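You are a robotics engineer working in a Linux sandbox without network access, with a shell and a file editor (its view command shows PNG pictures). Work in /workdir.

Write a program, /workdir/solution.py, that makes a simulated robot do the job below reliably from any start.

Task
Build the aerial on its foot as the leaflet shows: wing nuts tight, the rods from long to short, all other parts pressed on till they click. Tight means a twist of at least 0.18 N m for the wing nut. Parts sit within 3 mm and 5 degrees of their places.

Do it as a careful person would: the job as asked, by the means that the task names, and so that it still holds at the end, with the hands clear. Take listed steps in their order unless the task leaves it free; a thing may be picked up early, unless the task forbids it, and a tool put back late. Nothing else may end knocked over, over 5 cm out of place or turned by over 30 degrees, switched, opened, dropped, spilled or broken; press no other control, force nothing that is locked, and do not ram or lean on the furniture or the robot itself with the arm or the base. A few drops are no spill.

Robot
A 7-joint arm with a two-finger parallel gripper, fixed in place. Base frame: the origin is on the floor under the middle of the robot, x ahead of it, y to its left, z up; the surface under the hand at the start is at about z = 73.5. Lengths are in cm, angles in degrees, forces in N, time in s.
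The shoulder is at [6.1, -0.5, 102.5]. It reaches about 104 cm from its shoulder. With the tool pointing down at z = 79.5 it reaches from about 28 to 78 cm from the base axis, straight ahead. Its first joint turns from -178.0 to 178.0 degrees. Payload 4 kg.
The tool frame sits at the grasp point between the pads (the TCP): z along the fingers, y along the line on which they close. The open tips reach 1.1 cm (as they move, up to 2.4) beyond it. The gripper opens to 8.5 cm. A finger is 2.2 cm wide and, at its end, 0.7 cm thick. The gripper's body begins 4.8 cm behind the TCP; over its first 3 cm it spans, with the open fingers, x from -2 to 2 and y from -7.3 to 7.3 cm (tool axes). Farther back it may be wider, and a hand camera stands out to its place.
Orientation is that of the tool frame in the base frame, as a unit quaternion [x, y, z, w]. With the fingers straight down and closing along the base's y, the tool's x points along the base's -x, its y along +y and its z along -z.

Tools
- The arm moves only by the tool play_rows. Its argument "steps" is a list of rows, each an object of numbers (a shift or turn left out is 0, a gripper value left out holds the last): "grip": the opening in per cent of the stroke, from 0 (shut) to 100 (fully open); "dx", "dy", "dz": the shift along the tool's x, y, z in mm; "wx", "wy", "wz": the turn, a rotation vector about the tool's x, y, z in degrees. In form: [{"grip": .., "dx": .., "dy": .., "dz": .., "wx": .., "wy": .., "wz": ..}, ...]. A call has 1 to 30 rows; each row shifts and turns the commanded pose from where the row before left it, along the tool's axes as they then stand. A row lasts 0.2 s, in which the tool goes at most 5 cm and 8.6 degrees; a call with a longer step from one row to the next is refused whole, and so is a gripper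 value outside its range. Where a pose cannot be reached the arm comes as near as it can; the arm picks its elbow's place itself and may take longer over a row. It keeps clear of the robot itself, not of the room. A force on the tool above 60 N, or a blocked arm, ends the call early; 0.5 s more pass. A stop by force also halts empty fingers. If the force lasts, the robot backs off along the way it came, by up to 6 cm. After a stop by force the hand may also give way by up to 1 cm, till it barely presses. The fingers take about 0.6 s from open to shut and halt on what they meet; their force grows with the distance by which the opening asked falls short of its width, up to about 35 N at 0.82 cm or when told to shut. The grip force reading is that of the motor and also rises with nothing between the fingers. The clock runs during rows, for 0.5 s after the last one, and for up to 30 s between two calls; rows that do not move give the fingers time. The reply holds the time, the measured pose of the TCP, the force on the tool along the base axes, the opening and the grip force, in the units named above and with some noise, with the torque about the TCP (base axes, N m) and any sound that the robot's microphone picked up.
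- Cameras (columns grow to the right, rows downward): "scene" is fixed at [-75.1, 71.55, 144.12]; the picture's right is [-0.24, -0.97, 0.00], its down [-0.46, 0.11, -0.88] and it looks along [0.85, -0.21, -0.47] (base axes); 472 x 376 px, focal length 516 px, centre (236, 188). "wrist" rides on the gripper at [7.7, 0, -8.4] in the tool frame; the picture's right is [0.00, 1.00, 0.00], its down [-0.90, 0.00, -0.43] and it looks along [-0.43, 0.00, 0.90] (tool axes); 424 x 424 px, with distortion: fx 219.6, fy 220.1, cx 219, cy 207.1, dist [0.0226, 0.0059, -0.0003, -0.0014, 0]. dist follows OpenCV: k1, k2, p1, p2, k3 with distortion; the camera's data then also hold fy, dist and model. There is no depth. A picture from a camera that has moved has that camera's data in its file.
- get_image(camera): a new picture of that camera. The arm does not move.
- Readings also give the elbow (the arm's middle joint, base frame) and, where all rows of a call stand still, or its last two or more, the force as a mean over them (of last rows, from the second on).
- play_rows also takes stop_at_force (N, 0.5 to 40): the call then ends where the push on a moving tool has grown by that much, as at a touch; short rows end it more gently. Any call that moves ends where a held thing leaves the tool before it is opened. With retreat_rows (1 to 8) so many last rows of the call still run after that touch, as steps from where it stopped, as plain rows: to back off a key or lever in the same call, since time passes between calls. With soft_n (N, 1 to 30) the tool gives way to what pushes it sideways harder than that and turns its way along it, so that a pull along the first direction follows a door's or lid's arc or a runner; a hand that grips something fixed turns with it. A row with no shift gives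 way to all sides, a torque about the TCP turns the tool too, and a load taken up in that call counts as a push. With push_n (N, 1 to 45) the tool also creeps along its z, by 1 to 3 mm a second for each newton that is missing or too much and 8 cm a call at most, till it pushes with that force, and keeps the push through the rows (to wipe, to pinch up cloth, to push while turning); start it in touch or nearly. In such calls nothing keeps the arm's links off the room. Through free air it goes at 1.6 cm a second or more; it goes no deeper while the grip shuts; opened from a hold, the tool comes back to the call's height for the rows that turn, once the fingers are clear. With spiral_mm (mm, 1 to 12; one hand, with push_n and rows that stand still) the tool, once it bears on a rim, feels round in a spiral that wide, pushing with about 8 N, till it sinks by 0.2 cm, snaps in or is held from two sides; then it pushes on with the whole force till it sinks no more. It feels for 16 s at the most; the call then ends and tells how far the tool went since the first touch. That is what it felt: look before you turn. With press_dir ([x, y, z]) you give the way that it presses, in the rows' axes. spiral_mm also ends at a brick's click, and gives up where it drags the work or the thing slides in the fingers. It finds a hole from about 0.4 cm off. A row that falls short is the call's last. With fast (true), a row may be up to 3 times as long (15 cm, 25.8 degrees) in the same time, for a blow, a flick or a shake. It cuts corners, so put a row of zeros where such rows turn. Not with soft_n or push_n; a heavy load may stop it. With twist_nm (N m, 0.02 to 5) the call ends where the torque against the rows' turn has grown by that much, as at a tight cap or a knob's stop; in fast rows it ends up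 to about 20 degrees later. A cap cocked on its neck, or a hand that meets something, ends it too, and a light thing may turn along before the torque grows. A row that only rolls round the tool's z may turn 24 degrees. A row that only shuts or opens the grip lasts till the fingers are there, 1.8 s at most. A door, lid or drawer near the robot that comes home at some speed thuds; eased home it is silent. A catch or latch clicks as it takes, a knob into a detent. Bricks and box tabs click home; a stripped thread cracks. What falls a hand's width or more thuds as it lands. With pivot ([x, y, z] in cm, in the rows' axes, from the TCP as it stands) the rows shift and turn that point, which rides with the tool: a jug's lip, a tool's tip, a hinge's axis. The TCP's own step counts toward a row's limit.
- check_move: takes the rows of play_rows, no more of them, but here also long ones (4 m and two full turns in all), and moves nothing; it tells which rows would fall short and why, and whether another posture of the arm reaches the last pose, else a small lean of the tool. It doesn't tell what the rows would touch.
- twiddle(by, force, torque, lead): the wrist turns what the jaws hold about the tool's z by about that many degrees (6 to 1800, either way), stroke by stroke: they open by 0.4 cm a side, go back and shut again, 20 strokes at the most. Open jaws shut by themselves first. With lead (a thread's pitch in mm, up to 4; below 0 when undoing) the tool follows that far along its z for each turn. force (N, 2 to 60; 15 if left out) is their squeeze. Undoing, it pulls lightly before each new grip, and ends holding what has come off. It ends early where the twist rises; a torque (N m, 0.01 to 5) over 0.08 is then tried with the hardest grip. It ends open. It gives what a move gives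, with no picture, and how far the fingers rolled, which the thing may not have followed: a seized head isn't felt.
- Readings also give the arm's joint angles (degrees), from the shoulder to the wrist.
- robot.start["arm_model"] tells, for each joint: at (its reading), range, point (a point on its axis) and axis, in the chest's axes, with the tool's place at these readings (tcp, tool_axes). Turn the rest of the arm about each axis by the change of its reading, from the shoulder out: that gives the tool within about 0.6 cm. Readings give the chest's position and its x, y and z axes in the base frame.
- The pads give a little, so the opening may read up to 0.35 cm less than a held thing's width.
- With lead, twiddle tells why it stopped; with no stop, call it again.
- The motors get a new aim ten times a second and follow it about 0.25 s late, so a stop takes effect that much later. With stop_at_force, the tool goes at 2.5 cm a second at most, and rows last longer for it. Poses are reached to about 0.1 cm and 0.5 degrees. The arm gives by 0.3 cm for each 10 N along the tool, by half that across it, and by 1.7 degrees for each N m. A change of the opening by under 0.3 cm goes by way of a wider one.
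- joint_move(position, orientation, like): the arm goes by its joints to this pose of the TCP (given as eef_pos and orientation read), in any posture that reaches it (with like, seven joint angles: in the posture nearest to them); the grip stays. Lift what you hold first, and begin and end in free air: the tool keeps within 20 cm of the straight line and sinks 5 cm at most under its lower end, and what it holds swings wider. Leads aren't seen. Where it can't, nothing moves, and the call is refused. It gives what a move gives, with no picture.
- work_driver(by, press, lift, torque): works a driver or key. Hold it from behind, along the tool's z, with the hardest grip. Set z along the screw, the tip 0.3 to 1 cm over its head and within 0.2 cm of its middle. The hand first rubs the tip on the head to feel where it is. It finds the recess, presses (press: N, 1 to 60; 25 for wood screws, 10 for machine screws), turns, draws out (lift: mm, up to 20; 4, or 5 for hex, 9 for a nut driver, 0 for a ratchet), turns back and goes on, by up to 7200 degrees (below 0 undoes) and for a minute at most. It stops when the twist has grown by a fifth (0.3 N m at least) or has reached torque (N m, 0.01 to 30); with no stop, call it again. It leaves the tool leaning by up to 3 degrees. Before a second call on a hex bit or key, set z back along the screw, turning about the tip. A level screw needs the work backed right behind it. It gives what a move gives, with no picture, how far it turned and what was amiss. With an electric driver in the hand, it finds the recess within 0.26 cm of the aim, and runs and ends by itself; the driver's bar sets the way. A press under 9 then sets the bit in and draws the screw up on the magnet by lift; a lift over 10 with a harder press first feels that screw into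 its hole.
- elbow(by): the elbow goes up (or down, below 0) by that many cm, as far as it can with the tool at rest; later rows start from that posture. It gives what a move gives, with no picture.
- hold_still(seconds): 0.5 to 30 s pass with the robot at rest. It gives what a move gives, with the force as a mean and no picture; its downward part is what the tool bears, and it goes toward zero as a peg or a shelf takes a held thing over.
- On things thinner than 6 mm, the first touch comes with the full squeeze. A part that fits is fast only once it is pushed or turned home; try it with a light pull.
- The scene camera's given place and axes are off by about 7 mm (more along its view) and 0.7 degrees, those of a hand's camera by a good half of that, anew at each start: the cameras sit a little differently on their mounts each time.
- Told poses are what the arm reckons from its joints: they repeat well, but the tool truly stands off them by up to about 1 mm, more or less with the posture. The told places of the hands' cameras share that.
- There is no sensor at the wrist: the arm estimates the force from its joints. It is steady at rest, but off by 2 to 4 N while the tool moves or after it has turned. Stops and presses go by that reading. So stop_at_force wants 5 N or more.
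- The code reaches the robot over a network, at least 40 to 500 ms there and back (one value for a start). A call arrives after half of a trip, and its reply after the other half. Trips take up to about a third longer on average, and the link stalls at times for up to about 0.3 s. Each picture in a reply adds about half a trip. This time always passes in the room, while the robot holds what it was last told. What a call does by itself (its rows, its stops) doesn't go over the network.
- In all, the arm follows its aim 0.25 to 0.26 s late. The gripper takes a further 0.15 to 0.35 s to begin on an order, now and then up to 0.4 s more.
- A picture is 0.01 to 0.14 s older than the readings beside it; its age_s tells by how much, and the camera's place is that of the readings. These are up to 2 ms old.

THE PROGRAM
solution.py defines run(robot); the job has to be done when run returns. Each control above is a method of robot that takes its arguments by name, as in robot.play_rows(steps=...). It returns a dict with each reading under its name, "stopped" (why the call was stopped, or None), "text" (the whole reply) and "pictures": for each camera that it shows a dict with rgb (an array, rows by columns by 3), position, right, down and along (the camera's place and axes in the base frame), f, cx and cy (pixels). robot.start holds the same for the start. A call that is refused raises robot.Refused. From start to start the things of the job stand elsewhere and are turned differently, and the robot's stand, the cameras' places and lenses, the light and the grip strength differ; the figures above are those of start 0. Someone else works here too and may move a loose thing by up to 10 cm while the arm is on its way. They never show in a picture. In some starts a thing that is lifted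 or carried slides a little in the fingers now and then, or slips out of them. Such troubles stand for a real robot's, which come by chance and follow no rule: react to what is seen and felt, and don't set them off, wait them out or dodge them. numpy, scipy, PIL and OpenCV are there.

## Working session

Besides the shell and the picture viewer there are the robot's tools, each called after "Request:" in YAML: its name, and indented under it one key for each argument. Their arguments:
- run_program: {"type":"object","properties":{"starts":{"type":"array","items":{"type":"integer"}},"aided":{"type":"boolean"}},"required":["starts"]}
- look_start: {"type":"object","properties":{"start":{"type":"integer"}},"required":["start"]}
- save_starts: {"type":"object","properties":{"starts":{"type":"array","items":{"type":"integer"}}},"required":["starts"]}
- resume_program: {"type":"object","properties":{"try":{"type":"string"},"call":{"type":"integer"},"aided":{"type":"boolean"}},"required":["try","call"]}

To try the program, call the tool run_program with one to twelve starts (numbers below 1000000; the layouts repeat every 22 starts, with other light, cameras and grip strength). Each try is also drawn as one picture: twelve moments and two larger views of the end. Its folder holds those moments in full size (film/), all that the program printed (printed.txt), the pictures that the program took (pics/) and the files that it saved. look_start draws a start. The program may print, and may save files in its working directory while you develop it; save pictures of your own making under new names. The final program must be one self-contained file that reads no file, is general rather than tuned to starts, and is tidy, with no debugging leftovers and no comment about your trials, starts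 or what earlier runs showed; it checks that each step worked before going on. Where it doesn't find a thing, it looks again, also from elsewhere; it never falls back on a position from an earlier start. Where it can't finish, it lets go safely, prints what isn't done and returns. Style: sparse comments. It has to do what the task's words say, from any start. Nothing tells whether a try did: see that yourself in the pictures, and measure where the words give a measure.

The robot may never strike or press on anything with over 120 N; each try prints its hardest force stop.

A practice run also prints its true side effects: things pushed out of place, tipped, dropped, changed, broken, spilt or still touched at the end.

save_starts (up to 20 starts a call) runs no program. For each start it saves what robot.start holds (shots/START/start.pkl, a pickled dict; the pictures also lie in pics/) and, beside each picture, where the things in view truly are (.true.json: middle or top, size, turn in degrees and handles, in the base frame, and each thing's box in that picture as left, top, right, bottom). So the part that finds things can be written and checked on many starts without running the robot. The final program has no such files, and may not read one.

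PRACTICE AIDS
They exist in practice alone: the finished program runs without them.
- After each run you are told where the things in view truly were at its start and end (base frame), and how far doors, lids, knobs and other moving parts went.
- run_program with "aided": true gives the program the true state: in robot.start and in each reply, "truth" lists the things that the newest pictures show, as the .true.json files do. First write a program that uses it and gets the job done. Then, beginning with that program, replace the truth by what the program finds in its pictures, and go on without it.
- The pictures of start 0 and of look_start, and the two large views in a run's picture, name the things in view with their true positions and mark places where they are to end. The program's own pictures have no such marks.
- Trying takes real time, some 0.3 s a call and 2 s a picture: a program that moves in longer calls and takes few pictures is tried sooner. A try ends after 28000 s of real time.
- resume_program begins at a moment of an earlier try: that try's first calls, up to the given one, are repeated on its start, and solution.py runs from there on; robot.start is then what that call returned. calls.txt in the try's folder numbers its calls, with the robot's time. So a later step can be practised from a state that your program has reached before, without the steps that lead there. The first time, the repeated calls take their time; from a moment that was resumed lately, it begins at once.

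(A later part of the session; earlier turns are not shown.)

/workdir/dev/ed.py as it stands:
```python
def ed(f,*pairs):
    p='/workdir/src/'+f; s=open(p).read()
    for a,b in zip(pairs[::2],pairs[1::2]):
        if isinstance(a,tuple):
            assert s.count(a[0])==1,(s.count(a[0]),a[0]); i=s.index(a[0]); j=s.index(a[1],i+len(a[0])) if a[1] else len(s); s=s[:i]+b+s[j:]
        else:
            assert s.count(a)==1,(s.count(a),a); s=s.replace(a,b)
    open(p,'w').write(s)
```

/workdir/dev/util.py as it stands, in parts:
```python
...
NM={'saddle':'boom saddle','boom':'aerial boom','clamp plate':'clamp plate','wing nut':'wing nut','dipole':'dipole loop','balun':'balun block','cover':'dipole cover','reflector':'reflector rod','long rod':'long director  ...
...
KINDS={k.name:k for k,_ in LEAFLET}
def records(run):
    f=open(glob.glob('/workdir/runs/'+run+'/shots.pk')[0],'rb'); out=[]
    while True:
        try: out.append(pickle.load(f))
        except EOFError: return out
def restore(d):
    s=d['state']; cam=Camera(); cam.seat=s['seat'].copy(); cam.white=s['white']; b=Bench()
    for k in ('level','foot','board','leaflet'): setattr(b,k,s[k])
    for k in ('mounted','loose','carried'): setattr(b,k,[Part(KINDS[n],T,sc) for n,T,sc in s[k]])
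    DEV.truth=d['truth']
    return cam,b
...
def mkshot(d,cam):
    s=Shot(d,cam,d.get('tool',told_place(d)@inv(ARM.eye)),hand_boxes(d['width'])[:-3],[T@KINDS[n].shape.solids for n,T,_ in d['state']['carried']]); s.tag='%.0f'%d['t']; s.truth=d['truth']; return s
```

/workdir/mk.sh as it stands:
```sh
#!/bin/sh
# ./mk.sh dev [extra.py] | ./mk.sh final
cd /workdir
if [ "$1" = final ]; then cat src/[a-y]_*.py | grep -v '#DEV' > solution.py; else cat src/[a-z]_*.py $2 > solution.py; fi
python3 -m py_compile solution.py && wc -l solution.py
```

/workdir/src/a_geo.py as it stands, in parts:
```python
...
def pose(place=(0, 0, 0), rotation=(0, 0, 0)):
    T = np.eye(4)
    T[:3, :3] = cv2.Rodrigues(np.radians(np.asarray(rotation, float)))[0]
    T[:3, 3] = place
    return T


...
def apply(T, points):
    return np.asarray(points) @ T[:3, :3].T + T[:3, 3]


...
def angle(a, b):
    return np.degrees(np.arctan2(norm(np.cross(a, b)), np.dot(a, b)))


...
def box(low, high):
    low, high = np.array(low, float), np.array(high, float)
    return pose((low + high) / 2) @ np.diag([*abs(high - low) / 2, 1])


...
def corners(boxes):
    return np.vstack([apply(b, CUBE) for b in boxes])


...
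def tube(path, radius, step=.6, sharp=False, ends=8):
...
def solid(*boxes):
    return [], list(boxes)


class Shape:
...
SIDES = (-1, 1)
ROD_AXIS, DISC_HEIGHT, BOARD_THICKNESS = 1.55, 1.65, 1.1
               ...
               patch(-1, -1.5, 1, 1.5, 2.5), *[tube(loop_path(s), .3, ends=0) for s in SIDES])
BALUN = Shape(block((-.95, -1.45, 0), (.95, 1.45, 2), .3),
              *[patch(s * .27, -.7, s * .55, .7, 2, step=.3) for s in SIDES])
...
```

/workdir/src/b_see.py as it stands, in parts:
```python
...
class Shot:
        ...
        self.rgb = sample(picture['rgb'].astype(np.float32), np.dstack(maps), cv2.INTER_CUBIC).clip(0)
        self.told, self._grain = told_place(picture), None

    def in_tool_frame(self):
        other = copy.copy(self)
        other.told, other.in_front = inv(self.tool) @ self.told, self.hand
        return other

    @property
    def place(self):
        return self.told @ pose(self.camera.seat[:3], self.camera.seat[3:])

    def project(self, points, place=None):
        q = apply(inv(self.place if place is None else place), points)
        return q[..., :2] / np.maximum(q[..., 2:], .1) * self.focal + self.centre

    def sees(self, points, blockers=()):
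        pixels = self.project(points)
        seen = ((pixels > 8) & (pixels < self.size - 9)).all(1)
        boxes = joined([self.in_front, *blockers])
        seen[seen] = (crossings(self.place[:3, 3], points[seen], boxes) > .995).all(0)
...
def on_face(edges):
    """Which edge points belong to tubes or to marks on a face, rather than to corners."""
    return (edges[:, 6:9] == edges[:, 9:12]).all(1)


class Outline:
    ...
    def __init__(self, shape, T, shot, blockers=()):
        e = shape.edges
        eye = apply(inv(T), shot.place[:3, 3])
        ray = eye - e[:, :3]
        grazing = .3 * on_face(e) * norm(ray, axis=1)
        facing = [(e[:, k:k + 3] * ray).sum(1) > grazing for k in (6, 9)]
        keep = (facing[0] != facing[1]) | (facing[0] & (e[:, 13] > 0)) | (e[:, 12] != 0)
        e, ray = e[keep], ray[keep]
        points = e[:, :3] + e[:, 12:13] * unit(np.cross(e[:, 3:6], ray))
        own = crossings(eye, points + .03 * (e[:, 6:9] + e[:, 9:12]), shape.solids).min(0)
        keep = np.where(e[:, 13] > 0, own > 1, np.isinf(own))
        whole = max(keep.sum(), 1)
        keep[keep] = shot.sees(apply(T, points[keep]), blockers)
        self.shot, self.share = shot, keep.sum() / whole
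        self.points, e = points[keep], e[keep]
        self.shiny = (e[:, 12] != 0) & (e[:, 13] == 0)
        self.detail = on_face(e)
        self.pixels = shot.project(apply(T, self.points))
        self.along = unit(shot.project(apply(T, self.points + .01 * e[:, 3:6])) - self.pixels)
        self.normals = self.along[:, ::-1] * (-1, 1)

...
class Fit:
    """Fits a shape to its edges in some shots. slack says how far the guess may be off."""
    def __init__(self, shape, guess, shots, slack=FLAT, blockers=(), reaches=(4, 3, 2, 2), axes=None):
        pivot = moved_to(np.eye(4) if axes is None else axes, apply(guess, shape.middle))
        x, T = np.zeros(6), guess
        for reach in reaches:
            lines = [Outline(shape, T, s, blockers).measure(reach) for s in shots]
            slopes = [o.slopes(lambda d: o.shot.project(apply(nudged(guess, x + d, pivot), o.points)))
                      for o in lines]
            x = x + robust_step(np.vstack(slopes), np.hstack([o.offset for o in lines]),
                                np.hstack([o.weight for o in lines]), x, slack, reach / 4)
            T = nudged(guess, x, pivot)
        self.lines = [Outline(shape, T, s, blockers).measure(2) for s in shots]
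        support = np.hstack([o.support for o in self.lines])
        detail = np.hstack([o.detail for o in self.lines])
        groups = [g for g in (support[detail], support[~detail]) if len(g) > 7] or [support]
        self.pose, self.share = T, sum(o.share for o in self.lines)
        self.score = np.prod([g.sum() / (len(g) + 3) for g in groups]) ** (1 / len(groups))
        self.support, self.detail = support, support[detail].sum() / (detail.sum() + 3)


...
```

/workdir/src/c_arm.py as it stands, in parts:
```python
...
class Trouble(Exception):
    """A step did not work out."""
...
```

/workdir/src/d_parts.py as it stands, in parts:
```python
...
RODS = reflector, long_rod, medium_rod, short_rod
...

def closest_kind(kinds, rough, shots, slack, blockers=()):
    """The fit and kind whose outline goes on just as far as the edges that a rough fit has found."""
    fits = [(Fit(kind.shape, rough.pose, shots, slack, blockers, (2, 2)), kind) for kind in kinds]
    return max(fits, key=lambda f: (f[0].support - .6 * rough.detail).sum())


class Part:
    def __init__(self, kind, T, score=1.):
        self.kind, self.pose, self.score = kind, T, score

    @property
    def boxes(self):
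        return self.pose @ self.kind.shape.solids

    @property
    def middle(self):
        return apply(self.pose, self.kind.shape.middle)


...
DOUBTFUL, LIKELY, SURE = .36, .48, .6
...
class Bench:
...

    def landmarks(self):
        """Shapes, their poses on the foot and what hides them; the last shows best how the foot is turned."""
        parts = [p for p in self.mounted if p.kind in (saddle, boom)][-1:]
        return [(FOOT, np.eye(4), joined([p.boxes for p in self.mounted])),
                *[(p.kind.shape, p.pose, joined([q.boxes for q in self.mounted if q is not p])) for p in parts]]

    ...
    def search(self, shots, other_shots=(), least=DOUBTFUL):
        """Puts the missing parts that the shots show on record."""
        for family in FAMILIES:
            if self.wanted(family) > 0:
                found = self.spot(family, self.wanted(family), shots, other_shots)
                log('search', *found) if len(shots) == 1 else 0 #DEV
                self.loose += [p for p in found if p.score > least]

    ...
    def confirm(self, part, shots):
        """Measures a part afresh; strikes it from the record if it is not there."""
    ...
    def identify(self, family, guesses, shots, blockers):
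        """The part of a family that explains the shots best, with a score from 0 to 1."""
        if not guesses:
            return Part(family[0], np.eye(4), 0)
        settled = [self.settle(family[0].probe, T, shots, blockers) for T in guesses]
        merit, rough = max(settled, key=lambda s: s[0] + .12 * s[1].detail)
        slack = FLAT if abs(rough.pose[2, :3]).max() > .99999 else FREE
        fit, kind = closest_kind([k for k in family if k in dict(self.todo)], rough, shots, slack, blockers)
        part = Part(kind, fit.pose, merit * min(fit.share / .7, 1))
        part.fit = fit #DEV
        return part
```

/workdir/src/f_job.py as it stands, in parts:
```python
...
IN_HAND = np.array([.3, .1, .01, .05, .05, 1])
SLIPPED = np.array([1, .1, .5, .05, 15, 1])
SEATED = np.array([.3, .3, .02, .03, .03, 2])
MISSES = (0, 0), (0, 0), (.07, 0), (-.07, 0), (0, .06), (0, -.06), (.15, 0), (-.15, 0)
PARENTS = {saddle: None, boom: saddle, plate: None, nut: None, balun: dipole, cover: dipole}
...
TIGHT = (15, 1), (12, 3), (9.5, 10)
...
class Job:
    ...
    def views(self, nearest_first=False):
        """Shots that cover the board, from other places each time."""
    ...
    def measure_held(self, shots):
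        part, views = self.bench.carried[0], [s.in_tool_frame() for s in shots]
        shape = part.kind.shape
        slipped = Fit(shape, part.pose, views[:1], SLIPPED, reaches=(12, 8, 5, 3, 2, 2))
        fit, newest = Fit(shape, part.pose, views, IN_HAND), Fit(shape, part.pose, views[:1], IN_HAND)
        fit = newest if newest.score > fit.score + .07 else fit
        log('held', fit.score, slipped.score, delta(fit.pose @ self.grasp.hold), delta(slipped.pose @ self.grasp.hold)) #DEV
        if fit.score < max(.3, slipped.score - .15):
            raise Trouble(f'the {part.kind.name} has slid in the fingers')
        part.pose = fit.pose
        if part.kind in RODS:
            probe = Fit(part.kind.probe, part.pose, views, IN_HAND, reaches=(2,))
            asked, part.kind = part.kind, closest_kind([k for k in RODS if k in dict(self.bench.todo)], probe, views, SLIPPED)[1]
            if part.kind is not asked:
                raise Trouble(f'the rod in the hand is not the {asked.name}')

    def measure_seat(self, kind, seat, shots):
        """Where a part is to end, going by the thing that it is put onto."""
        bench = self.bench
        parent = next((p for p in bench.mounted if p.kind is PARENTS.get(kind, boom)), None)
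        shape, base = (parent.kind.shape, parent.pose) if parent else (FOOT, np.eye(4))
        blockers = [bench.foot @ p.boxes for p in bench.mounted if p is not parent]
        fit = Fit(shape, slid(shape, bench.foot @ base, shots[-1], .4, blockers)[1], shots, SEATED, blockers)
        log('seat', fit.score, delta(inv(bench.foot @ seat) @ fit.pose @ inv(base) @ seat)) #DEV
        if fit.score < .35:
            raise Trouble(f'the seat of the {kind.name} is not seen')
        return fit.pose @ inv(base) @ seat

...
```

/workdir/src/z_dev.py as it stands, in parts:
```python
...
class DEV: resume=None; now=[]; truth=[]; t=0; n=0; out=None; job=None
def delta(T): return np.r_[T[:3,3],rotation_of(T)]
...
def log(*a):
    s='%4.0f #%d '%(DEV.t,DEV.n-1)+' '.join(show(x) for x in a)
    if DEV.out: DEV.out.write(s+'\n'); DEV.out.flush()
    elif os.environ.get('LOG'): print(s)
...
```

View /workdir/v/a.png

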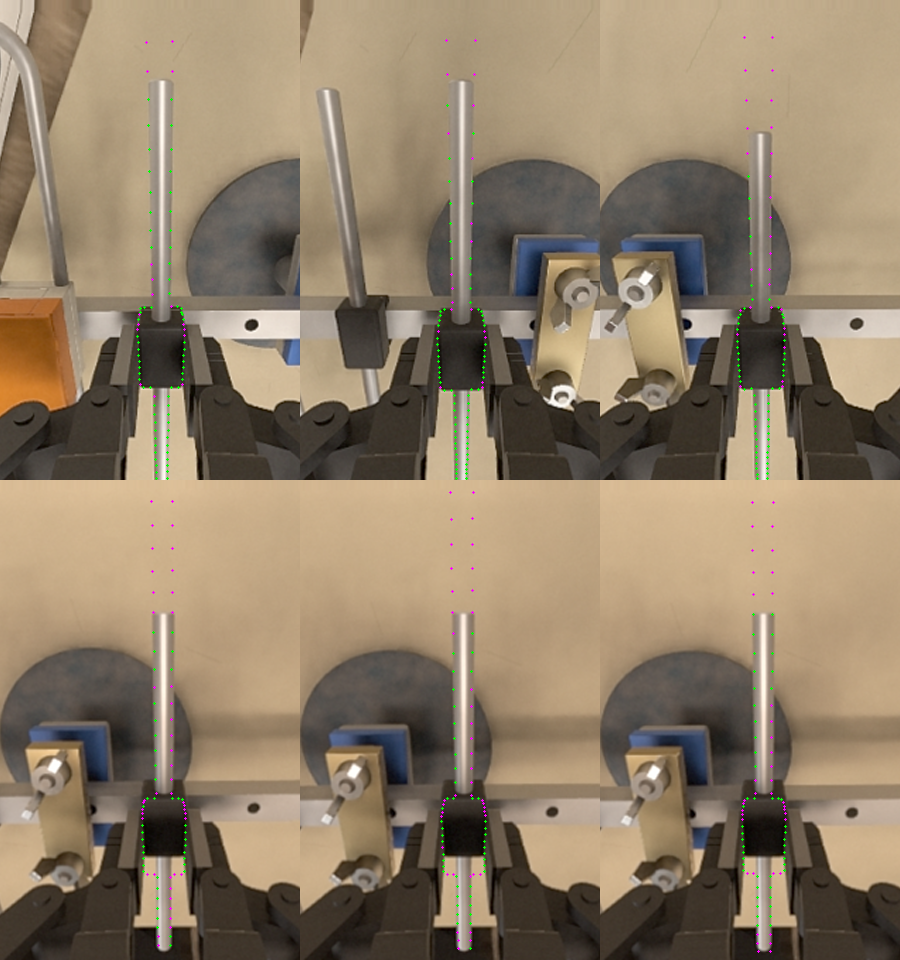

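```bash
cd /workdir && python3 - <<'E'
exec(open('dev/ed.py').read())
ed('b_see.py',
"""        self.support, self.detail = support, support[detail].sum() / (detail.sum() + 3)
""","""        self.detail, self.crosswise = (support[some].sum() / (some.sum() + 3) for some in (detail, crosswise))
""",
"""        detail = np.hstack([o.detail for o in self.lines])
""","""        detail, crosswise = np.hstack([(o.detail, o.crosswise) for o in self.lines])
""",
"        self.detail = on_face(e)\n","        self.detail, self.crosswise = on_face(e), abs(e[:, 4]) < .5\n")
ed('a_geo.py',
"BALUN = Shape(","ROD_GAUGE = Shape(solid(box((-.86, -1.41, 0), (.86, 1.41, 2.17))),\n                  tube([(0, s * 12.5, ROD_AXIS) for s in SIDES], .31, .25, ends=0))\nBALUN = Shape(")
ed('d_parts.py',
("def closest_kind(","class Part:"),
'''def centred(shape, T, shots, slack, blockers=()):
    """The best of several fits along a rod, going by the edges that cross it."""
    fits = [Fit(shape, T @ pose(y * Y), shots, slack, blockers, (3, 2, 2)) for y in (0, -.35, .35, -.7, .7)]
    return max(fits, key=lambda fit: fit.crosswise)


def rod_by_length(kinds, T, shots, slack, blockers=()):
    """The kind of rod that goes on just as far as the tube's edges do."""
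    lines = Fit(ROD_GAUGE, T, shots, slack, blockers, (2, 2)).lines
    out, clear = np.hstack([(abs(o.points[:, 1]), o.weight) for o in lines])
    usual = clear[out < 6].sum() / max((out < 6).sum(), 1)
    return max(kinds, key=lambda kind: (clear - .55 * usual)[out < kind.shape.corners[:, 1].max()].sum())


''',
("        fit, kind = closest_kind(","        part = Part(kind, fit.pose"),
"""        kind, T = family[0], rough.pose
        if family is RODS and merit > DOUBTFUL:
            T = centred(kind.probe, T, shots, slack, blockers).pose
            kind = rod_by_length(self.rods_left, T, shots, slack, blockers)
        fit = Fit(kind.shape, T, shots, slack, blockers, (2, 2))
""",
"    def landmarks(self):","""    @property
    def rods_left(self):
        return [kind for kind in RODS if kind in dict(self.todo)]

    def landmarks(self):""")
ed('f_job.py',
("        shape = part.kind.shape\n        slipped","    def measure_seat"),
"""        kind, shape = part.kind, part.kind.shape
        if kind in RODS:
            part.pose = centred(kind.probe, part.pose, views[:1], IN_HAND).pose
            part.kind = rod_by_length(self.bench.rods_left, part.pose, views, SLIPPED)
            if part.kind is not kind:
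                raise Trouble(f'the rod in the hand is not the {kind.name}')
        slipped = Fit(shape, part.pose, views[:1], SLIPPED, reaches=(12, 8, 5, 3, 2, 2))
        fit, newest = Fit(shape, part.pose, views, IN_HAND), Fit(shape, part.pose, views[:1], IN_HAND)
        fit = newest if newest.score > fit.score + .07 else fit
        log('held', fit.score, slipped.score, delta(fit.pose @ self.grasp.hold), delta(slipped.pose @ self.grasp.hold)) #DEV
        if fit.score < max(.3, slipped.score - .15):
            raise Trouble(f'the {kind.name} has slid in the fingers')
        part.pose = fit.pose

""")
E
cat > dev/h3.py <<'E'
exec(open('/workdir/dev/util.py').read())
import re
for run in sys.argv[1:]:
    R=records(run); out=''
    for l in open(f'/workdir/runs/{run}/log.txt'):
        if re.search(r'#\d+ held ',l):
            n=int(re.search(r'#(\d+)',l).group(1)); cam,b=restore(R[n]); p=b.carried[0]
            if p.kind not in RODS: continue
            V=[mkshot(R[i],cam).in_tool_frame() for i in (n,n-1)]; sh=p.kind.shape; H=R[n]['state']['hold'][0]
            T=centred(p.kind.probe,p.pose,V[:1],IN_HAND).pose; k=rod_by_length(RODS,T,V,SLIPPED)
            f=Fit(sh,T,V,IN_HAND)
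            tr=min((apply(inv(V[0].tool),t['centre']) for t in V[0].truth if t['name']==NM[p.kind.name]),key=norm,default=np.full(3,np.nan))[0]
            out+='%s%s %.2f x%.2f e%.2f| '%(p.kind.name[0],'' if k is p.kind else '!!!'+k.name[0],f.score,f.pose[0,3],f.pose[0,3]-tr)
    print(run,out)
E
cat > dev/r1.py <<'E'
exec(open('/workdir/dev/util.py').read())
import re
def confirms(run):
    R=records(run); seq=[]
    for l in open(f'/workdir/runs/{run}/log.txt'):
        m=re.search(r'#(\d+) confirm <(.{3,6}?) [\d.]+ \((.*?),(.*?)\)',l)
        if m:
            n=int(m.group(1)); seq=[n]+seq if seq and seq[0]==n-1 else [n]
            cam,b=restore(R[n]); p=min(b.loose,key=lambda p:norm(p.middle[:2]-[float(m.group(3)),float(m.group(4))]))
            yield n,b,p,[mkshot(R[i],cam) for i in seq[:3]],l
if __name__=='__main__':
  for run in sys.argv[1:]:
    out=''; t0=time.time(); c=0
    for n,b,p,S,l in confirms(run):
        if p.kind not in RODS: continue
        c+=1; ok=b.confirm(p,S); mid=apply(p.pose,1.1*Z)
        t=min((t for t in S[0].truth if 'rod' in t['name']),key=lambda t:norm(mid-t['centre']),default=None)
        e=norm(mid-t['centre']) if t else 99
        if not ok: out+=' #%d gone(%.1f)'%(n,e)
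        elif t['name']!=NM[p.kind.name] or e>.2: out+=' #%d %s->%s e%.2f t%d/%d v%d;'%(n,t['name'][0],p.kind.name[0],e,t['tilt'],angle(p.pose[:3,2],Z),len(S))
    print(run,c,'%.1fs'%((time.time()-t0)/max(c,1)),out)
E
python3 dev/h3.py 018_start0 018_start1 021_start8 021_start13 021_start17 021_start20 > /tmp/a.txt 2>&1 & python3 dev/r1.py 018_start0 018_start1 021_start8 021_start11 021_start13 021_start17 021_start20; wait; cat /tmp/a.txt
```

```text
018_start0 6 0.4s 
018_start1 28 0.3s  #21 r->r e0.21 t0/0 v2; #23 m->m e0.22 t0/0 v1; #24 m->m e0.21 t0/0 v2; #26 l->l e0.22 t0/0 v1; #65 r->r e0.21 t0/0 v1; #66 r->r e0.20 t0/0 v2; #110 m->m e0.20 t0/0 v1; #111 m->m e0.21 t0/0 v2; #115 s->s e0.21 t0/0 v1; #128 s->s e0.25 t0/0 v1; #129 s->s e0.22 t0/0 v2; #131 s->s e0.22 t0/0 v1; #134 s->s e0.23 t0/0 v1; #135 s->s e0.22 t0/0 v2;
021_start8 42 0.3s  #86 l->l e0.58 t86/82 v1; #115 m->m e0.25 t0/10 v1;
021_start11 26 0.3s 
021_start13 26 0.3s  #91 l->l e0.43 t174/179 v1; #92 l->l e0.46 t174/179 v2; #94 l->l e0.21 t90/90 v1; #95 l->l e0.20 t90/90 v2; #119 s->s e0.21 t0/0 v1; #123 s->s e0.20 t0/0 v2;
021_start17 20 0.3s 
021_start20 33 0.3s  #61 r->r e0.38 t176/179 v1; #62 r->r e0.34 t176/179 v2; #121 gone(1.7)
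018_start0 r 0.59 x0.04 e-0.01| 
018_start1 r 0.66 x0.01 e-0.10| l 0.69 x0.01 e-0.07| l 0.62 x-0.03 e-0.12| m!!!l 0.62 x-0.04 e-0.10| m 0.61 x0.00 e-0.06| s 0.72 x0.53 e-0.09| s!!!m 0.63 x0.73 e0.12| s!!!m 0.64 x0.07 e-0.04| 
021_start8 r 0.60 x0.58 e-0.05| l 0.69 x-0.03 e0.00| l 0.63 x-0.07 e-0.01| m 0.62 x-0.10 e0.06| m 0.61 x0.14 e0.32| m 0.60 x0.16 e0.25| m 0.60 x0.16 e0.26| s 0.65 x-0.10 e0.05| s 0.66 x-0.02 e0.08| 
021_start13 r 0.48 x0.05 e-0.13| l 0.60 x-0.01 e-0.08| l 0.59 x0.02 e-0.12| m 0.51 x-0.07 e-0.10| m 0.63 x0.03 e-0.09| s!!!m 0.61 x0.03 e-0.10| s!!!m 0.66 x0.58 e-0.18| 
021_start17 r 0.62 x-0.10 e-0.01| l!!!r 0.70 x-0.01 e0.08| l!!!r 0.61 x-0.07 e-0.01| m!!!r 0.64 x-0.07 e0.02| m!!!r 0.68 x-0.11 e-0.02| s 0.65 x-0.12 e-0.05| s 0.68 x0.53 e-0.02| 
021_start20 r 0.58 x-0.05 e-0.01| l 0.65 x-0.05 e-0.05| l 0.58 x-0.04 e-0.00| m 0.59 x0.66 e0.04| m 0.60 x0.62 e0.00| m 0.60 x0.61 e-0.01| m 0.60 x0.61 e-0.05| m 0.60 x0.62 e-0.04| m 0.61 x0.62 e-0.00| m 0.61 x0.61 e-0.04| m 0.60 x0.61 e0.01| m 0.55 x-0.05 e-0.05| m 0.61 x-0.01 e-0.00| s 0.63 x-0.07 e-0.09| s 0.62 x-0.05 e-0.05| 
```

```bash
cd /workdir && cat > dev/h5.py <<'E'
exec(open('/workdir/dev/util.py').read())
import re
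for run,idx in (('021_start17',(1,3)),('021_start13',(5,)),('018_start1',(3,7))):
    R=records(run); N=[]
    for l in open(f'/workdir/runs/{run}/log.txt'):
        if re.search(r'#\d+ held ',l):
            n=int(re.search(r'#(\d+)',l).group(1))
            if KINDS[R[n]['state']['carried'][0][0]] in RODS: N.append(n)
    for i in idx:
        n=N[i]; cam,b=restore(R[n]); p=b.carried[0]
        V=[mkshot(R[i],cam).in_tool_frame() for i in (n,n-1)]
        f=Fit(ROD_GAUGE,centred(p.kind.probe,p.pose,V[:1],IN_HAND).pose,V,SLIPPED,(),(2,2)); o=f.lines[0]
        x=apply(f.pose,o.points)[:,0]
        for v in (o.weight,o.support): print(p.kind.name[0],' '.join('%d'%min(9,10*v[abs(x-a)<.5].mean()) if (abs(x-a)<.5).any() else '-' for a in np.arange(-12,12.1)))
E
python3 dev/h5.py
```

```text
l 9 9 9 9 9 9 9 9 9 3 0 - - - - 9 9 9 9 9 9 2 0 - -
l 9 9 9 9 9 9 9 9 8 2 0 - - - - 8 7 8 8 9 8 1 0 - -
m - 9 9 9 9 9 9 9 9 4 0 - - - - 2 4 4 8 9 2 0 0 - -
m - 9 9 9 9 9 9 9 9 4 0 - - - - 1 2 3 7 8 2 0 0 - -
s - - - 0 8 9 9 9 9 5 0 - - - - 9 9 9 9 0 0 0 0 0 -
s - - - 0 8 9 9 9 8 3 0 - - - - 8 8 9 8 0 0 0 0 0 -
m - - 6 9 7 9 9 9 9 7 0 - - - 4 8 6 7 6 7 0 0 0 - -
m - - 3 4 7 9 9 9 8 5 0 - - - 4 6 6 7 4 4 0 0 0 - -
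s - - 5 4 9 9 9 9 9 6 0 - - - 9 9 9 9 7 0 0 0 0 0 -
s - - 4 3 9 9 9 9 9 5 0 - - - 9 9 8 9 6 0 0 0 0 0 -
```

```bash
cd /workdir && python3 - <<'E'
exec(open('dev/ed.py').read())
ed('f_job.py',"part.pose, views, SLIPPED)\n            if","part.pose, views, SLIPPED, [[BEHIND_FINGERS]])\n            if",
"MISSES = ","BEHIND_FINGERS = box((-20, -5, -3), (-1, 5, 3))\nMISSES = ")
E
sed -i 's/k=rod_by_length(RODS,T,V,SLIPPED)/k=rod_by_length(RODS,T,V,SLIPPED,[[BEHIND_FINGERS]])/' dev/h3.py; python3 dev/h3.py 018_start0 018_start1 021_start8 021_start11 021_start13 021_start17 021_start20 | grep -c '!!!'; cat dev/t6.py; python3 dev/t6.py 2>&1 | cut -c1-300 | tail; ./mk.sh dev
```

```text
0
exec(open('/workdir/dev/util.py').read())
SURE=float(os.environ.get('SURE',SURE))
for run in sys.argv[1:]:
    cam=Camera(); S=loadshots(run,cam); b=Bench(); b.foot=autocal(cam,S); b.map_board(S[0])
    truth=[t for s in S for t in s.truth]; t0=time.time(); good=[];bad=[]
    for fam in FAMILIES:
        P=b.spot(fam,b.wanted(fam),S[1:],()); b.loose+=P
        for p in P+b.spare:
            e,t,tt=judge(p,truth)
            (good if e<.9 else bad).append(('%s %.2f' if p in P else '(%s %.2f)')%(p.kind.name[:4],p.score)+(' t%d/%d'%(t,tt) if abs(t-tt)>2 else ''))
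    print(run,'%.1fs'%(time.time()-t0),len(good),', '.join(good),'\n    BAD',', '.join(bad))
1819 solution.py
```

```bash
cd /workdir && (python3 dev/t6.py 014_start2 014_start3 > /tmp/a.txt & python3 dev/t6.py 014_start11 014_start13; wait; cat /tmp/a.txt) 2>&1 | cut -c1-330; cat > ex/x5.py <<'E'
_m=Job.mount
def m(self,place):
    kind=self.bench.carried[0].kind
    _m(self,place)
    if kind is cover and not getattr(self,'did',0):
        self.did=1; self.arm.pops+=1; log('FAKE POP')
Job.mount=m
E
cat > dev/sm.sh <<'E'
#!/bin/sh
for d in /workdir/runs/$1_*; do echo "== $(basename $d) $(grep -c MOUNTED $d/log.txt) $(tail -1 $d/log.txt) $(tail -2 $d/printed.txt | tr '\n' ' ')"; grep -E "TROUBLE|HEARD|TIGHT|slack|snug|pressed|CRASH|Error|refused| rim " $d/log.txt | cut -c1-${2:-110}; done
E
chmod +x dev/sm.sh; ./mk.sh dev ex/x5.py
```

```text
014_start11 7.2s 15 sadd 0.82, cove 0.84, balu 0.66, boom 0.85, medi 0.71, shor 0.70, long 0.68, refl 0.66, shor 0.65, medi 0.63, long 0.62, dipo 0.74, clam 0.74, wing 0.66, wing 0.65 
    BAD 
014_start13 10.5s 15 sadd 0.75, cove 0.80, balu 0.82, boom 0.77 t19/0, medi 0.71, shor 0.68, refl 0.63, long 0.58, shor 0.57, medi 0.56, long 0.53 t0/174, dipo 0.74, clam 0.75, wing 0.73, wing 0.57 
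    BAD 
014_start2 7.7s 15 sadd 0.86, cove 0.78, balu 0.85, boom 0.91, shor 0.71, medi 0.71, medi 0.71, refl 0.70, long 0.69, shor 0.69, long 0.69, dipo 0.71, clam 0.84, wing 0.80, wing 0.76 
    BAD (shor 0.44)
014_start3 12.6s 14 sadd 0.82, cove 0.85, balu 0.85, boom 0.87, shor 0.70, medi 0.69, shor 0.67, refl 0.63 t4/0, medi 0.56, long 0.54, dipo 0.74, clam 0.79, wing 0.77, wing 0.57 
    BAD long 0.46 t173/0
1826 solution.py
```

Request:
run_program:
  starts: [2,4,5,6,7,9]
  aided: true

```text
start 2: the program ran to its end; ended at 703 s after 378 calls; force stops 0; side effects: none; picture: runs/022_start2/film.png
truly, at the start (base frame, cm): aerial foot middle [46.5, 29.5, 80.0], turned -45.0 degrees; boom saddle middle [38.3, 45.1, 75.3], turned -147.0 degrees; aerial boom middle [36.5, 19.7, 75.3], turned -45.0 degrees; clamp plate middle [54.2, 18.2, 75.0], turned -45.0 degrees; wing nut middle [38.1, 55.8, 75.5], turned 54.0 degrees; wing nut middle [64.7, 24.1, 75.5], turned 145.0 degrees; reflector rod middle [25.7, 64.6, 75.7], turned -46.0 degrees; dipole loop middle [23.1, 52.8, 75.8], turned -45.0 degrees; balun block middle [48.1, 45.4, 75.6], turned 166.0 degrees; dipole cover middle [10.7, 59.7, 74.2], turned 58.0 degrees; long director rod middle [70.6, 1.1, 75.7], turned -45.0 degrees; long director rod middle [67.2, 12.9, 75.7], turned -45.0 degrees; medium director rod middle [60.5, 11.2, 75.7], turned -45.0 degrees; medium director rod middle [72.3, 7.8, 75.7], turned -45.0 degrees; short director rod middle [74.7, -7.7, 74.6], turned -6.0 degrees; short director rod middle [65.5, 6.2, 75.7], turned -45.0 degrees
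truly, at the end (base frame, cm): aerial foot middle [46.4, 29.5, 80.0], turned -45.0 degrees; boom saddle middle [46.4, 29.5, 81.9], turned 135.0 degrees; aerial boom middle [45.6, 30.3, 82.7], turned -45.0 degrees; clamp plate middle [46.5, 29.4, 83.9], turned -46.0 degrees; wing nut middle [44.7, 27.7, 85.3], turned 150.0 degrees; reflector rod middle [25.7, 64.6, 75.7], turned -46.0 degrees; dipole loop middle [23.1, 52.8, 75.8], turned -45.0 degrees; balun block middle [6.9, 45.7, 75.6], turned 165.0 degrees; dipole cover middle [10.7, 59.7, 74.2], turned 58.0 degrees; long director rod middle [70.6, 1.1, 75.7], turned -45.0 degrees; long director rod middle [70.4, 15.0, 75.7], turned -75.0 degrees; medium director rod middle [55.9, -3.1, 75.7], turned -15.0 degrees; medium director rod middle [72.3, 7.8, 75.7], turned -45.0 degrees; short director rod middle [74.7, -7.7, 74.6], turned -6.0 degrees; short director rod middle [65.5, 6.2, 75.7], turned -45.0 degrees; beige work board middle [44.0, 27.0, 74.0], turned -45.0 degrees
Trouble: the held thing left the tool; the commanded pose is now the measured one.
Trouble: no wing nut is in sight.
Trouble: no wing nut is in sight.
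Trouble: no wing nut is in sight.
Trouble: no wing nut is in sight.
Trouble: no wing nut is in sight.
Trouble: no wing nut is in sight.
Trouble: no wing nut is in sight.
Trouble: no wing nut is in sight.
Not mounted: wing nut, dipole, reflector, balun, cover, long rod, long rod, medium rod, medium rod, short rod, short rod.
Wing nuts tight: 0 of 2. Clicks missing: 0.

start 4: the program ran to its end; ended at 1253 s after 705 calls; force stops 0; side effects: none; picture: runs/022_start4/film.png
truly, at the start (base frame, cm): aerial foot middle [57.1, 26.0, 80.0], turned -45.0 degrees; boom saddle middle [45.7, 33.7, 75.3], turned -45.0 degrees; aerial boom middle [47.1, 16.1, 75.3], turned -45.0 degrees; clamp plate middle [64.8, 14.7, 75.0], turned -45.0 degrees; wing nut middle [70.8, 32.8, 75.5], turned 140.0 degrees; wing nut middle [75.2, 19.6, 75.5], turned -173.0 degrees; reflector rod middle [31.4, 57.4, 75.7], turned -38.0 degrees; dipole loop middle [33.7, 49.3, 75.8], turned -45.0 degrees; balun block middle [35.8, 16.2, 75.6], turned -61.0 degrees; dipole cover middle [26.3, 61.2, 74.2], turned -56.0 degrees; long director rod middle [81.2, -2.4, 75.7], turned -45.0 degrees; long director rod middle [88.0, 17.5, 75.5], turned 143.0 degrees; medium director rod middle [71.1, 7.7, 75.7], turned -45.0 degrees; medium director rod middle [82.9, 4.3, 75.7], turned -45.0 degrees; short director rod middle [95.2, -4.8, 74.6], turned -42.0 degrees; short director rod middle [76.2, 2.6, 75.7], turned -45.0 degrees
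truly, at the end (base frame, cm): aerial foot middle [57.1, 26.0, 80.0], turned -46.0 degrees; boom saddle middle [57.1, 26.0, 81.9], turned -45.0 degrees; aerial boom middle [56.4, 26.9, 82.7], turned -45.0 degrees; clamp plate middle [57.0, 26.0, 83.9], turned -47.0 degrees; wing nut middle [58.9, 27.8, 85.3], turned 122.0 degrees; wing nut middle [55.3, 24.3, 85.3], turned -165.0 degrees; reflector rod middle [43.1, 40.3, 83.8], turned -45.0 degrees; dipole loop middle [47.1, 36.1, 83.9], turned -45.0 degrees; dipole cover middle [47.2, 36.1, 86.0], turned -46.0 degrees; long director rod middle [51.0, 32.3, 83.8], turned -45.0 degrees; long director rod middle [53.9, 29.3, 83.8], turned 135.0 degrees; medium director rod middle [60.4, 22.8, 83.8], turned -45.0 degrees; medium director rod middle [63.5, 19.7, 83.8], turned -45.0 degrees; short director rod middle [69.7, 13.5, 83.8], turned -45.0 degrees; short director rod middle [66.6, 16.6, 83.8], turned -45.0 degrees; beige work board middle [54.6, 23.5, 74.0], turned -45.0 degrees
Trouble: the fingers missed the dipole.
Trouble: the dipole is not where it was seen.
Not mounted: nothing.
Wing nuts tight: 2 of 2. Clicks missing: 1.

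start 5: the program ran to its end; ended at 680 s after 391 calls; force stops 0; side effects: none; picture: runs/022_start5/film.png
truly, at the start (base frame, cm): aerial foot middle [50.0, 33.0, 80.0], turned -45.0 degrees; boom saddle middle [38.7, 40.8, 75.3], turned -45.0 degrees; aerial boom middle [40.0, 23.2, 75.3], turned -45.0 degrees; clamp plate middle [69.4, 31.4, 75.0], turned 30.0 degrees; wing nut middle [32.8, 20.1, 75.5], turned 79.0 degrees; wing nut middle [78.3, 20.5, 75.5], turned -131.0 degrees; reflector rod middle [22.0, 61.0, 75.7], turned -45.0 degrees; dipole loop middle [26.6, 56.4, 75.8], turned -45.0 degrees; balun block middle [34.3, 46.6, 75.6], turned 110.0 degrees; dipole cover middle [38.2, 52.4, 75.3], turned -10.0 degrees; long director rod middle [74.2, 4.6, 75.7], turned -45.0 degrees; long director rod middle [90.0, 5.6, 74.6], turned 153.0 degrees; medium director rod middle [64.0, 14.8, 75.7], turned -45.0 degrees; medium director rod middle [75.9, 11.4, 75.7], turned -45.0 degrees; short director rod middle [81.0, 6.3, 75.7], turned -45.0 degrees; short director rod middle [69.1, 9.7, 75.7], turned -45.0 degrees
truly, at the end (base frame, cm): aerial foot middle [50.0, 33.0, 80.0], turned -45.0 degrees; boom saddle middle [50.0, 33.1, 81.9], turned -44.0 degrees; aerial boom middle [49.3, 33.8, 82.7], turned -44.0 degrees; clamp plate middle [50.1, 33.0, 83.9], turned 135.0 degrees; wing nut middle [48.2, 31.3, 85.3], turned -32.0 degrees; wing nut middle [48.0, 15.8, 75.2], turned -110.0 degrees; reflector rod middle [22.0, 61.0, 75.7], turned -45.0 degrees; dipole loop middle [26.6, 56.4, 75.8], turned -45.0 degrees; balun block middle [19.2, 40.6, 75.6], turned 105.0 degrees; dipole cover middle [61.2, -1.3, 75.3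], turned -15.0 degrees; long director rod middle [74.2, 4.6, 75.7], turned -45.0 degrees; long director rod middle [90.0, 5.6, 74.6], turned 153.0 degrees; medium director rod middle [63.1, 7.5, 75.7], turned -54.0 degrees; medium director rod middle [75.9, 11.4, 75.7], turned -45.0 degrees; short director rod middle [81.0, 6.3, 75.7], turned -45.0 degrees; short director rod middle [69.1, 9.7, 75.7], turned -45.0 degrees
Trouble: the fingers missed the cover.
Trouble: the cover is not where it was seen.
Trouble: the held thing left the tool; the commanded pose is now the measured one.
Trouble: the held thing left the tool; the commanded pose is now the measured one.
Trouble: the held thing left the tool; the commanded pose is now the measured one.
Trouble: no wing nut is in sight.
Trouble: no wing nut is in sight.
Trouble: no wing nut is in sight.
Trouble: no wing nut is in sight.
Trouble: no wing nut is in sight.
Trouble: no wing nut is in sight.
Trouble: no wing nut is in sight.
Not mounted: wing nut, dipole, reflector, balun, cover, long rod, long rod, medium rod, medium rod, short rod, short rod.
Wing nuts tight: 0 of 2. Clicks missing: 0.

start 6: the program ran to its end; ended at 8 s after 32 calls; force stops 0; side effects: none; picture: runs/022_start6/film.png
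truly, at the start (base frame, cm): aerial foot middle [42.9, 40.1, 80.0], turned -45.0 degrees; boom saddle middle [31.6, 47.9, 75.3], turned -45.0 degrees; aerial boom middle [32.9, 30.3, 75.3], turned -45.0 degrees; clamp plate middle [52.5, 48.7, 75.0], turned 65.0 degrees; wing nut middle [20.8, 48.7, 75.5], turned 84.0 degrees; wing nut middle [61.8, 40.8, 75.5], turned 6.0 degrees; reflector rod middle [10.6, 73.0, 74.6], turned 155.0 degrees; dipole loop middle [12.8, 57.1, 75.8], turned -45.0 degrees; balun block middle [32.4, 67.5, 75.6], turned -165.0 degrees; dipole cover middle [37.6, 57.3, 75.3], turned 34.0 degrees; long director rod middle [67.1, 11.7, 75.7], turned -45.0 degrees; long director rod middle [63.7, 23.6, 75.7], turned -45.0 degrees; medium director rod middle [56.9, 21.9, 75.7], turned -45.0 degrees; medium director rod middle [68.8, 18.5, 75.7], turned -45.0 degrees; short director rod middle [73.9, 13.4, 75.7], turned -45.0 degrees; short director rod middle [80.3, 7.4, 74.6], turned -175.0 degrees
truly, at the end (base frame, cm): aerial foot middle [42.9, 40.1, 80.0], turned -45.0 degrees; boom saddle middle [31.6, 47.9, 75.3], turned -45.0 degrees; aerial boom middle [32.9, 30.3, 75.3], turned -45.0 degrees; clamp plate middle [52.5, 48.7, 75.0], turned 65.0 degrees; wing nut middle [20.8, 48.7, 75.5], turned 84.0 degrees; wing nut middle [61.8, 40.8, 75.5], turned 6.0 degrees; reflector rod middle [10.6, 73.0, 74.6], turned 155.0 degrees; dipole loop middle [12.8, 57.1, 75.8], turned -45.0 degrees; balun block middle [32.4, 67.5, 75.6], turned -165.0 degrees; dipole cover middle [37.6, 57.3, 75.3], turned 34.0 degrees; long director rod middle [67.1, 11.7, 75.7], turned -45.0 degrees; long director rod middle [63.7, 23.6, 75.7], turned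 -45.0 degrees; medium director rod middle [56.9, 21.9, 75.7], turned -45.0 degrees; medium director rod middle [68.8, 18.5, 75.7], turned -45.0 degrees; short director rod middle [73.9, 13.4, 75.7], turned -45.0 degrees; short director rod middle [80.3, 7.4, 74.6], turned -175.0 degrees
Trouble: a move was refused (it found no way there; nothing moved).
Trouble: a move was refused (it found no way there; nothing moved).
Trouble: a move was refused (it found no way there; nothing moved).
Trouble: a move was refused (it found no way there; nothing moved).
Trouble: a move was refused (it found no way there; nothing moved).
Trouble: a move was refused (it found no way there; nothing moved).
Trouble: a move was refused (it found no way there; nothing moved).
Trouble: a move was refused (it found no way there; nothing moved).
Not mounted: saddle, boom, clamp plate, wing nut, wing nut, dipole, reflector, balun, cover, long rod, long rod, medium rod, medium rod, short rod, short rod.
Wing nuts tight: 0 of 2. Clicks missing: 0.

start 7: the program ran to its end; ended at 1388 s after 840 calls; force stops 0; side effects: none; picture: runs/022_start7/film.png
truly, at the start (base frame, cm): aerial foot middle [57.1, 33.0, 80.0], turned -45.0 degrees; boom saddle middle [45.7, 40.8, 75.3], turned -45.0 degrees; aerial boom middle [47.1, 23.2, 75.3], turned -45.0 degrees; clamp plate middle [72.2, 27.0, 75.0], turned -39.0 degrees; wing nut middle [49.1, 57.5, 75.5], turned 60.0 degrees; wing nut middle [58.0, 51.4, 75.5], turned 38.0 degrees; reflector rod middle [29.1, 61.0, 75.7], turned -45.0 degrees; dipole loop middle [25.4, 69.9, 74.7], turned -39.0 degrees; balun block middle [51.4, 45.1, 75.6], turned 11.0 degrees; dipole cover middle [34.3, 59.3, 75.3], turned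 50.0 degrees; long director rod middle [80.4, -5.4, 75.5], turned -158.0 degrees; long director rod middle [77.8, 16.5, 75.7], turned -45.0 degrees; medium director rod middle [74.6, 20.3, 75.7], turned 135.0 degrees; medium director rod middle [82.9, 11.4, 75.7], turned -45.0 degrees; short director rod middle [94.7, 7.0, 74.6], turned 169.0 degrees; short director rod middle [76.2, 9.7, 75.7], turned -45.0 degrees
truly, at the end (base frame, cm): aerial foot middle [57.0, 33.0, 80.0], turned -46.0 degrees; boom saddle middle [57.0, 33.0, 81.9], turned -46.0 degrees; aerial boom middle [56.3, 33.7, 82.7], turned -46.0 degrees; clamp plate middle [57.0, 33.0, 83.9], turned -45.0 degrees; wing nut middle [55.2, 31.3, 85.3], turned -158.0 degrees; wing nut middle [58.8, 34.8, 85.3], turned 120.0 degrees; reflector rod middle [43.1, 47.3, 83.8], turned -45.0 degrees; dipole loop middle [47.1, 43.1, 83.9], turned 134.0 degrees; dipole cover middle [47.1, 43.1, 86.0], turned -46.0 degrees; long director rod middle [53.8, 36.2, 83.8], turned -46.0 degrees; long director rod middle [50.9, 39.3, 83.8], turned 134.0 degrees; medium director rod middle [60.2, 29.7, 83.8], turned 134.0 degrees; medium director rod middle [63.3, 26.5, 83.8], turned -46.0 degrees; short director rod middle [69.5, 20.2, 83.8], turned 134.0 degrees; short director rod middle [66.4, 23.3, 83.8], turned -46.0 degrees; beige work board middle [54.6, 30.6, 74.0], turned -45.0 degrees
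Trouble: the fingers missed the saddle.
Trouble: the saddle is not where it was seen.
Trouble: stopped in row 5: the held thing left the tool; the commanded pose is now the measured one.
Trouble: stopped in row 5: the held thing left the tool; the commanded pose is now the measured one.
Trouble: the seat of the cover is not seen.
Trouble: the seat of the cover is not seen.
Not mounted: nothing.
Wing nuts tight: 2 of 2. Clicks missing: 1.

start 9: the program ran to its end; ended at 1230 s after 708 calls; force stops 0; side effects: none; picture: runs/022_start9/film.png
truly, at the start (base frame, cm): aerial foot middle [46.4, 36.6, 80.0], turned -45.0 degrees; boom saddle middle [35.1, 44.3, 75.3], turned -45.0 degrees; aerial boom middle [36.5, 26.7, 75.3], turned -45.0 degrees; clamp plate middle [57.3, 43.2, 75.0], turned -149.0 degrees; wing nut middle [65.3, 38.1, 75.5], turned -39.0 degrees; reflector rod middle [15.5, 66.3, 75.7], turned 129.0 degrees; dipole loop middle [19.9, 62.1, 75.8], turned -49.0 degrees; balun block middle [29.3, 50.6, 75.6], turned -7.0 degrees; dipole cover middle [34.3, 62.3, 75.3], turned 169.0 degrees; long director rod middle [70.8, 25.1, 75.7], turned 43.0 degrees; long director rod middle [81.5, 4.4, 74.6], turned -64.0 degrees; medium director rod middle [60.5, 18.3, 75.7], turned -45.0 degrees; medium director rod middle [73.6, 27.8, 75.7], turned -132.0 degrees; short director rod middle [77.4, 9.9, 75.7], turned -45.0 degrees; short director rod middle [65.5, 13.2, 75.7], turned -45.0 degrees; beige work board middle [44.0, 34.1, 74.0], turned -45.0 degrees
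truly, at the end (base frame, cm): aerial foot middle [46.4, 36.6, 80.0], turned -46.0 degrees; boom saddle middle [46.5, 36.6, 81.9], turned -45.0 degrees; aerial boom middle [45.8, 37.4, 82.7], turned -45.0 degrees; clamp plate middle [46.4, 36.6, 83.9], turned 133.0 degrees; wing nut middle [44.6, 34.9, 85.3], turned -5.0 degrees; wing nut middle [48.2, 38.4, 85.3], turned -37.0 degrees; reflector rod middle [32.5, 50.9, 83.8], turned 135.0 degrees; dipole loop middle [36.6, 46.7, 83.9], turned -45.0 degrees; dipole cover middle [36.6, 46.7, 86.0], turned 134.0 degrees; long director rod middle [40.4, 42.9, 83.8], turned 135.0 degrees; long director rod middle [43.3, 39.9, 83.8], turned -45.0 degrees; medium director rod middle [49.8, 33.4, 83.8], turned -45.0 degrees; medium director rod middle [52.9, 30.2, 83.8], turned -45.0 degrees; short director rod middle [59.1, 24.0, 83.8], turned -45.0 degrees; short director rod middle [56.0, 27.1, 83.8], turned -45.0 degrees; beige work board middle [44.0, 34.1, 74.0], turned -45.0 degrees
Trouble: the fingers missed the wing nut.
Trouble: the wing nut is not where it was seen.
Not mounted: nothing.
Wing nuts tight: 2 of 2. Clicks missing: 1.
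```

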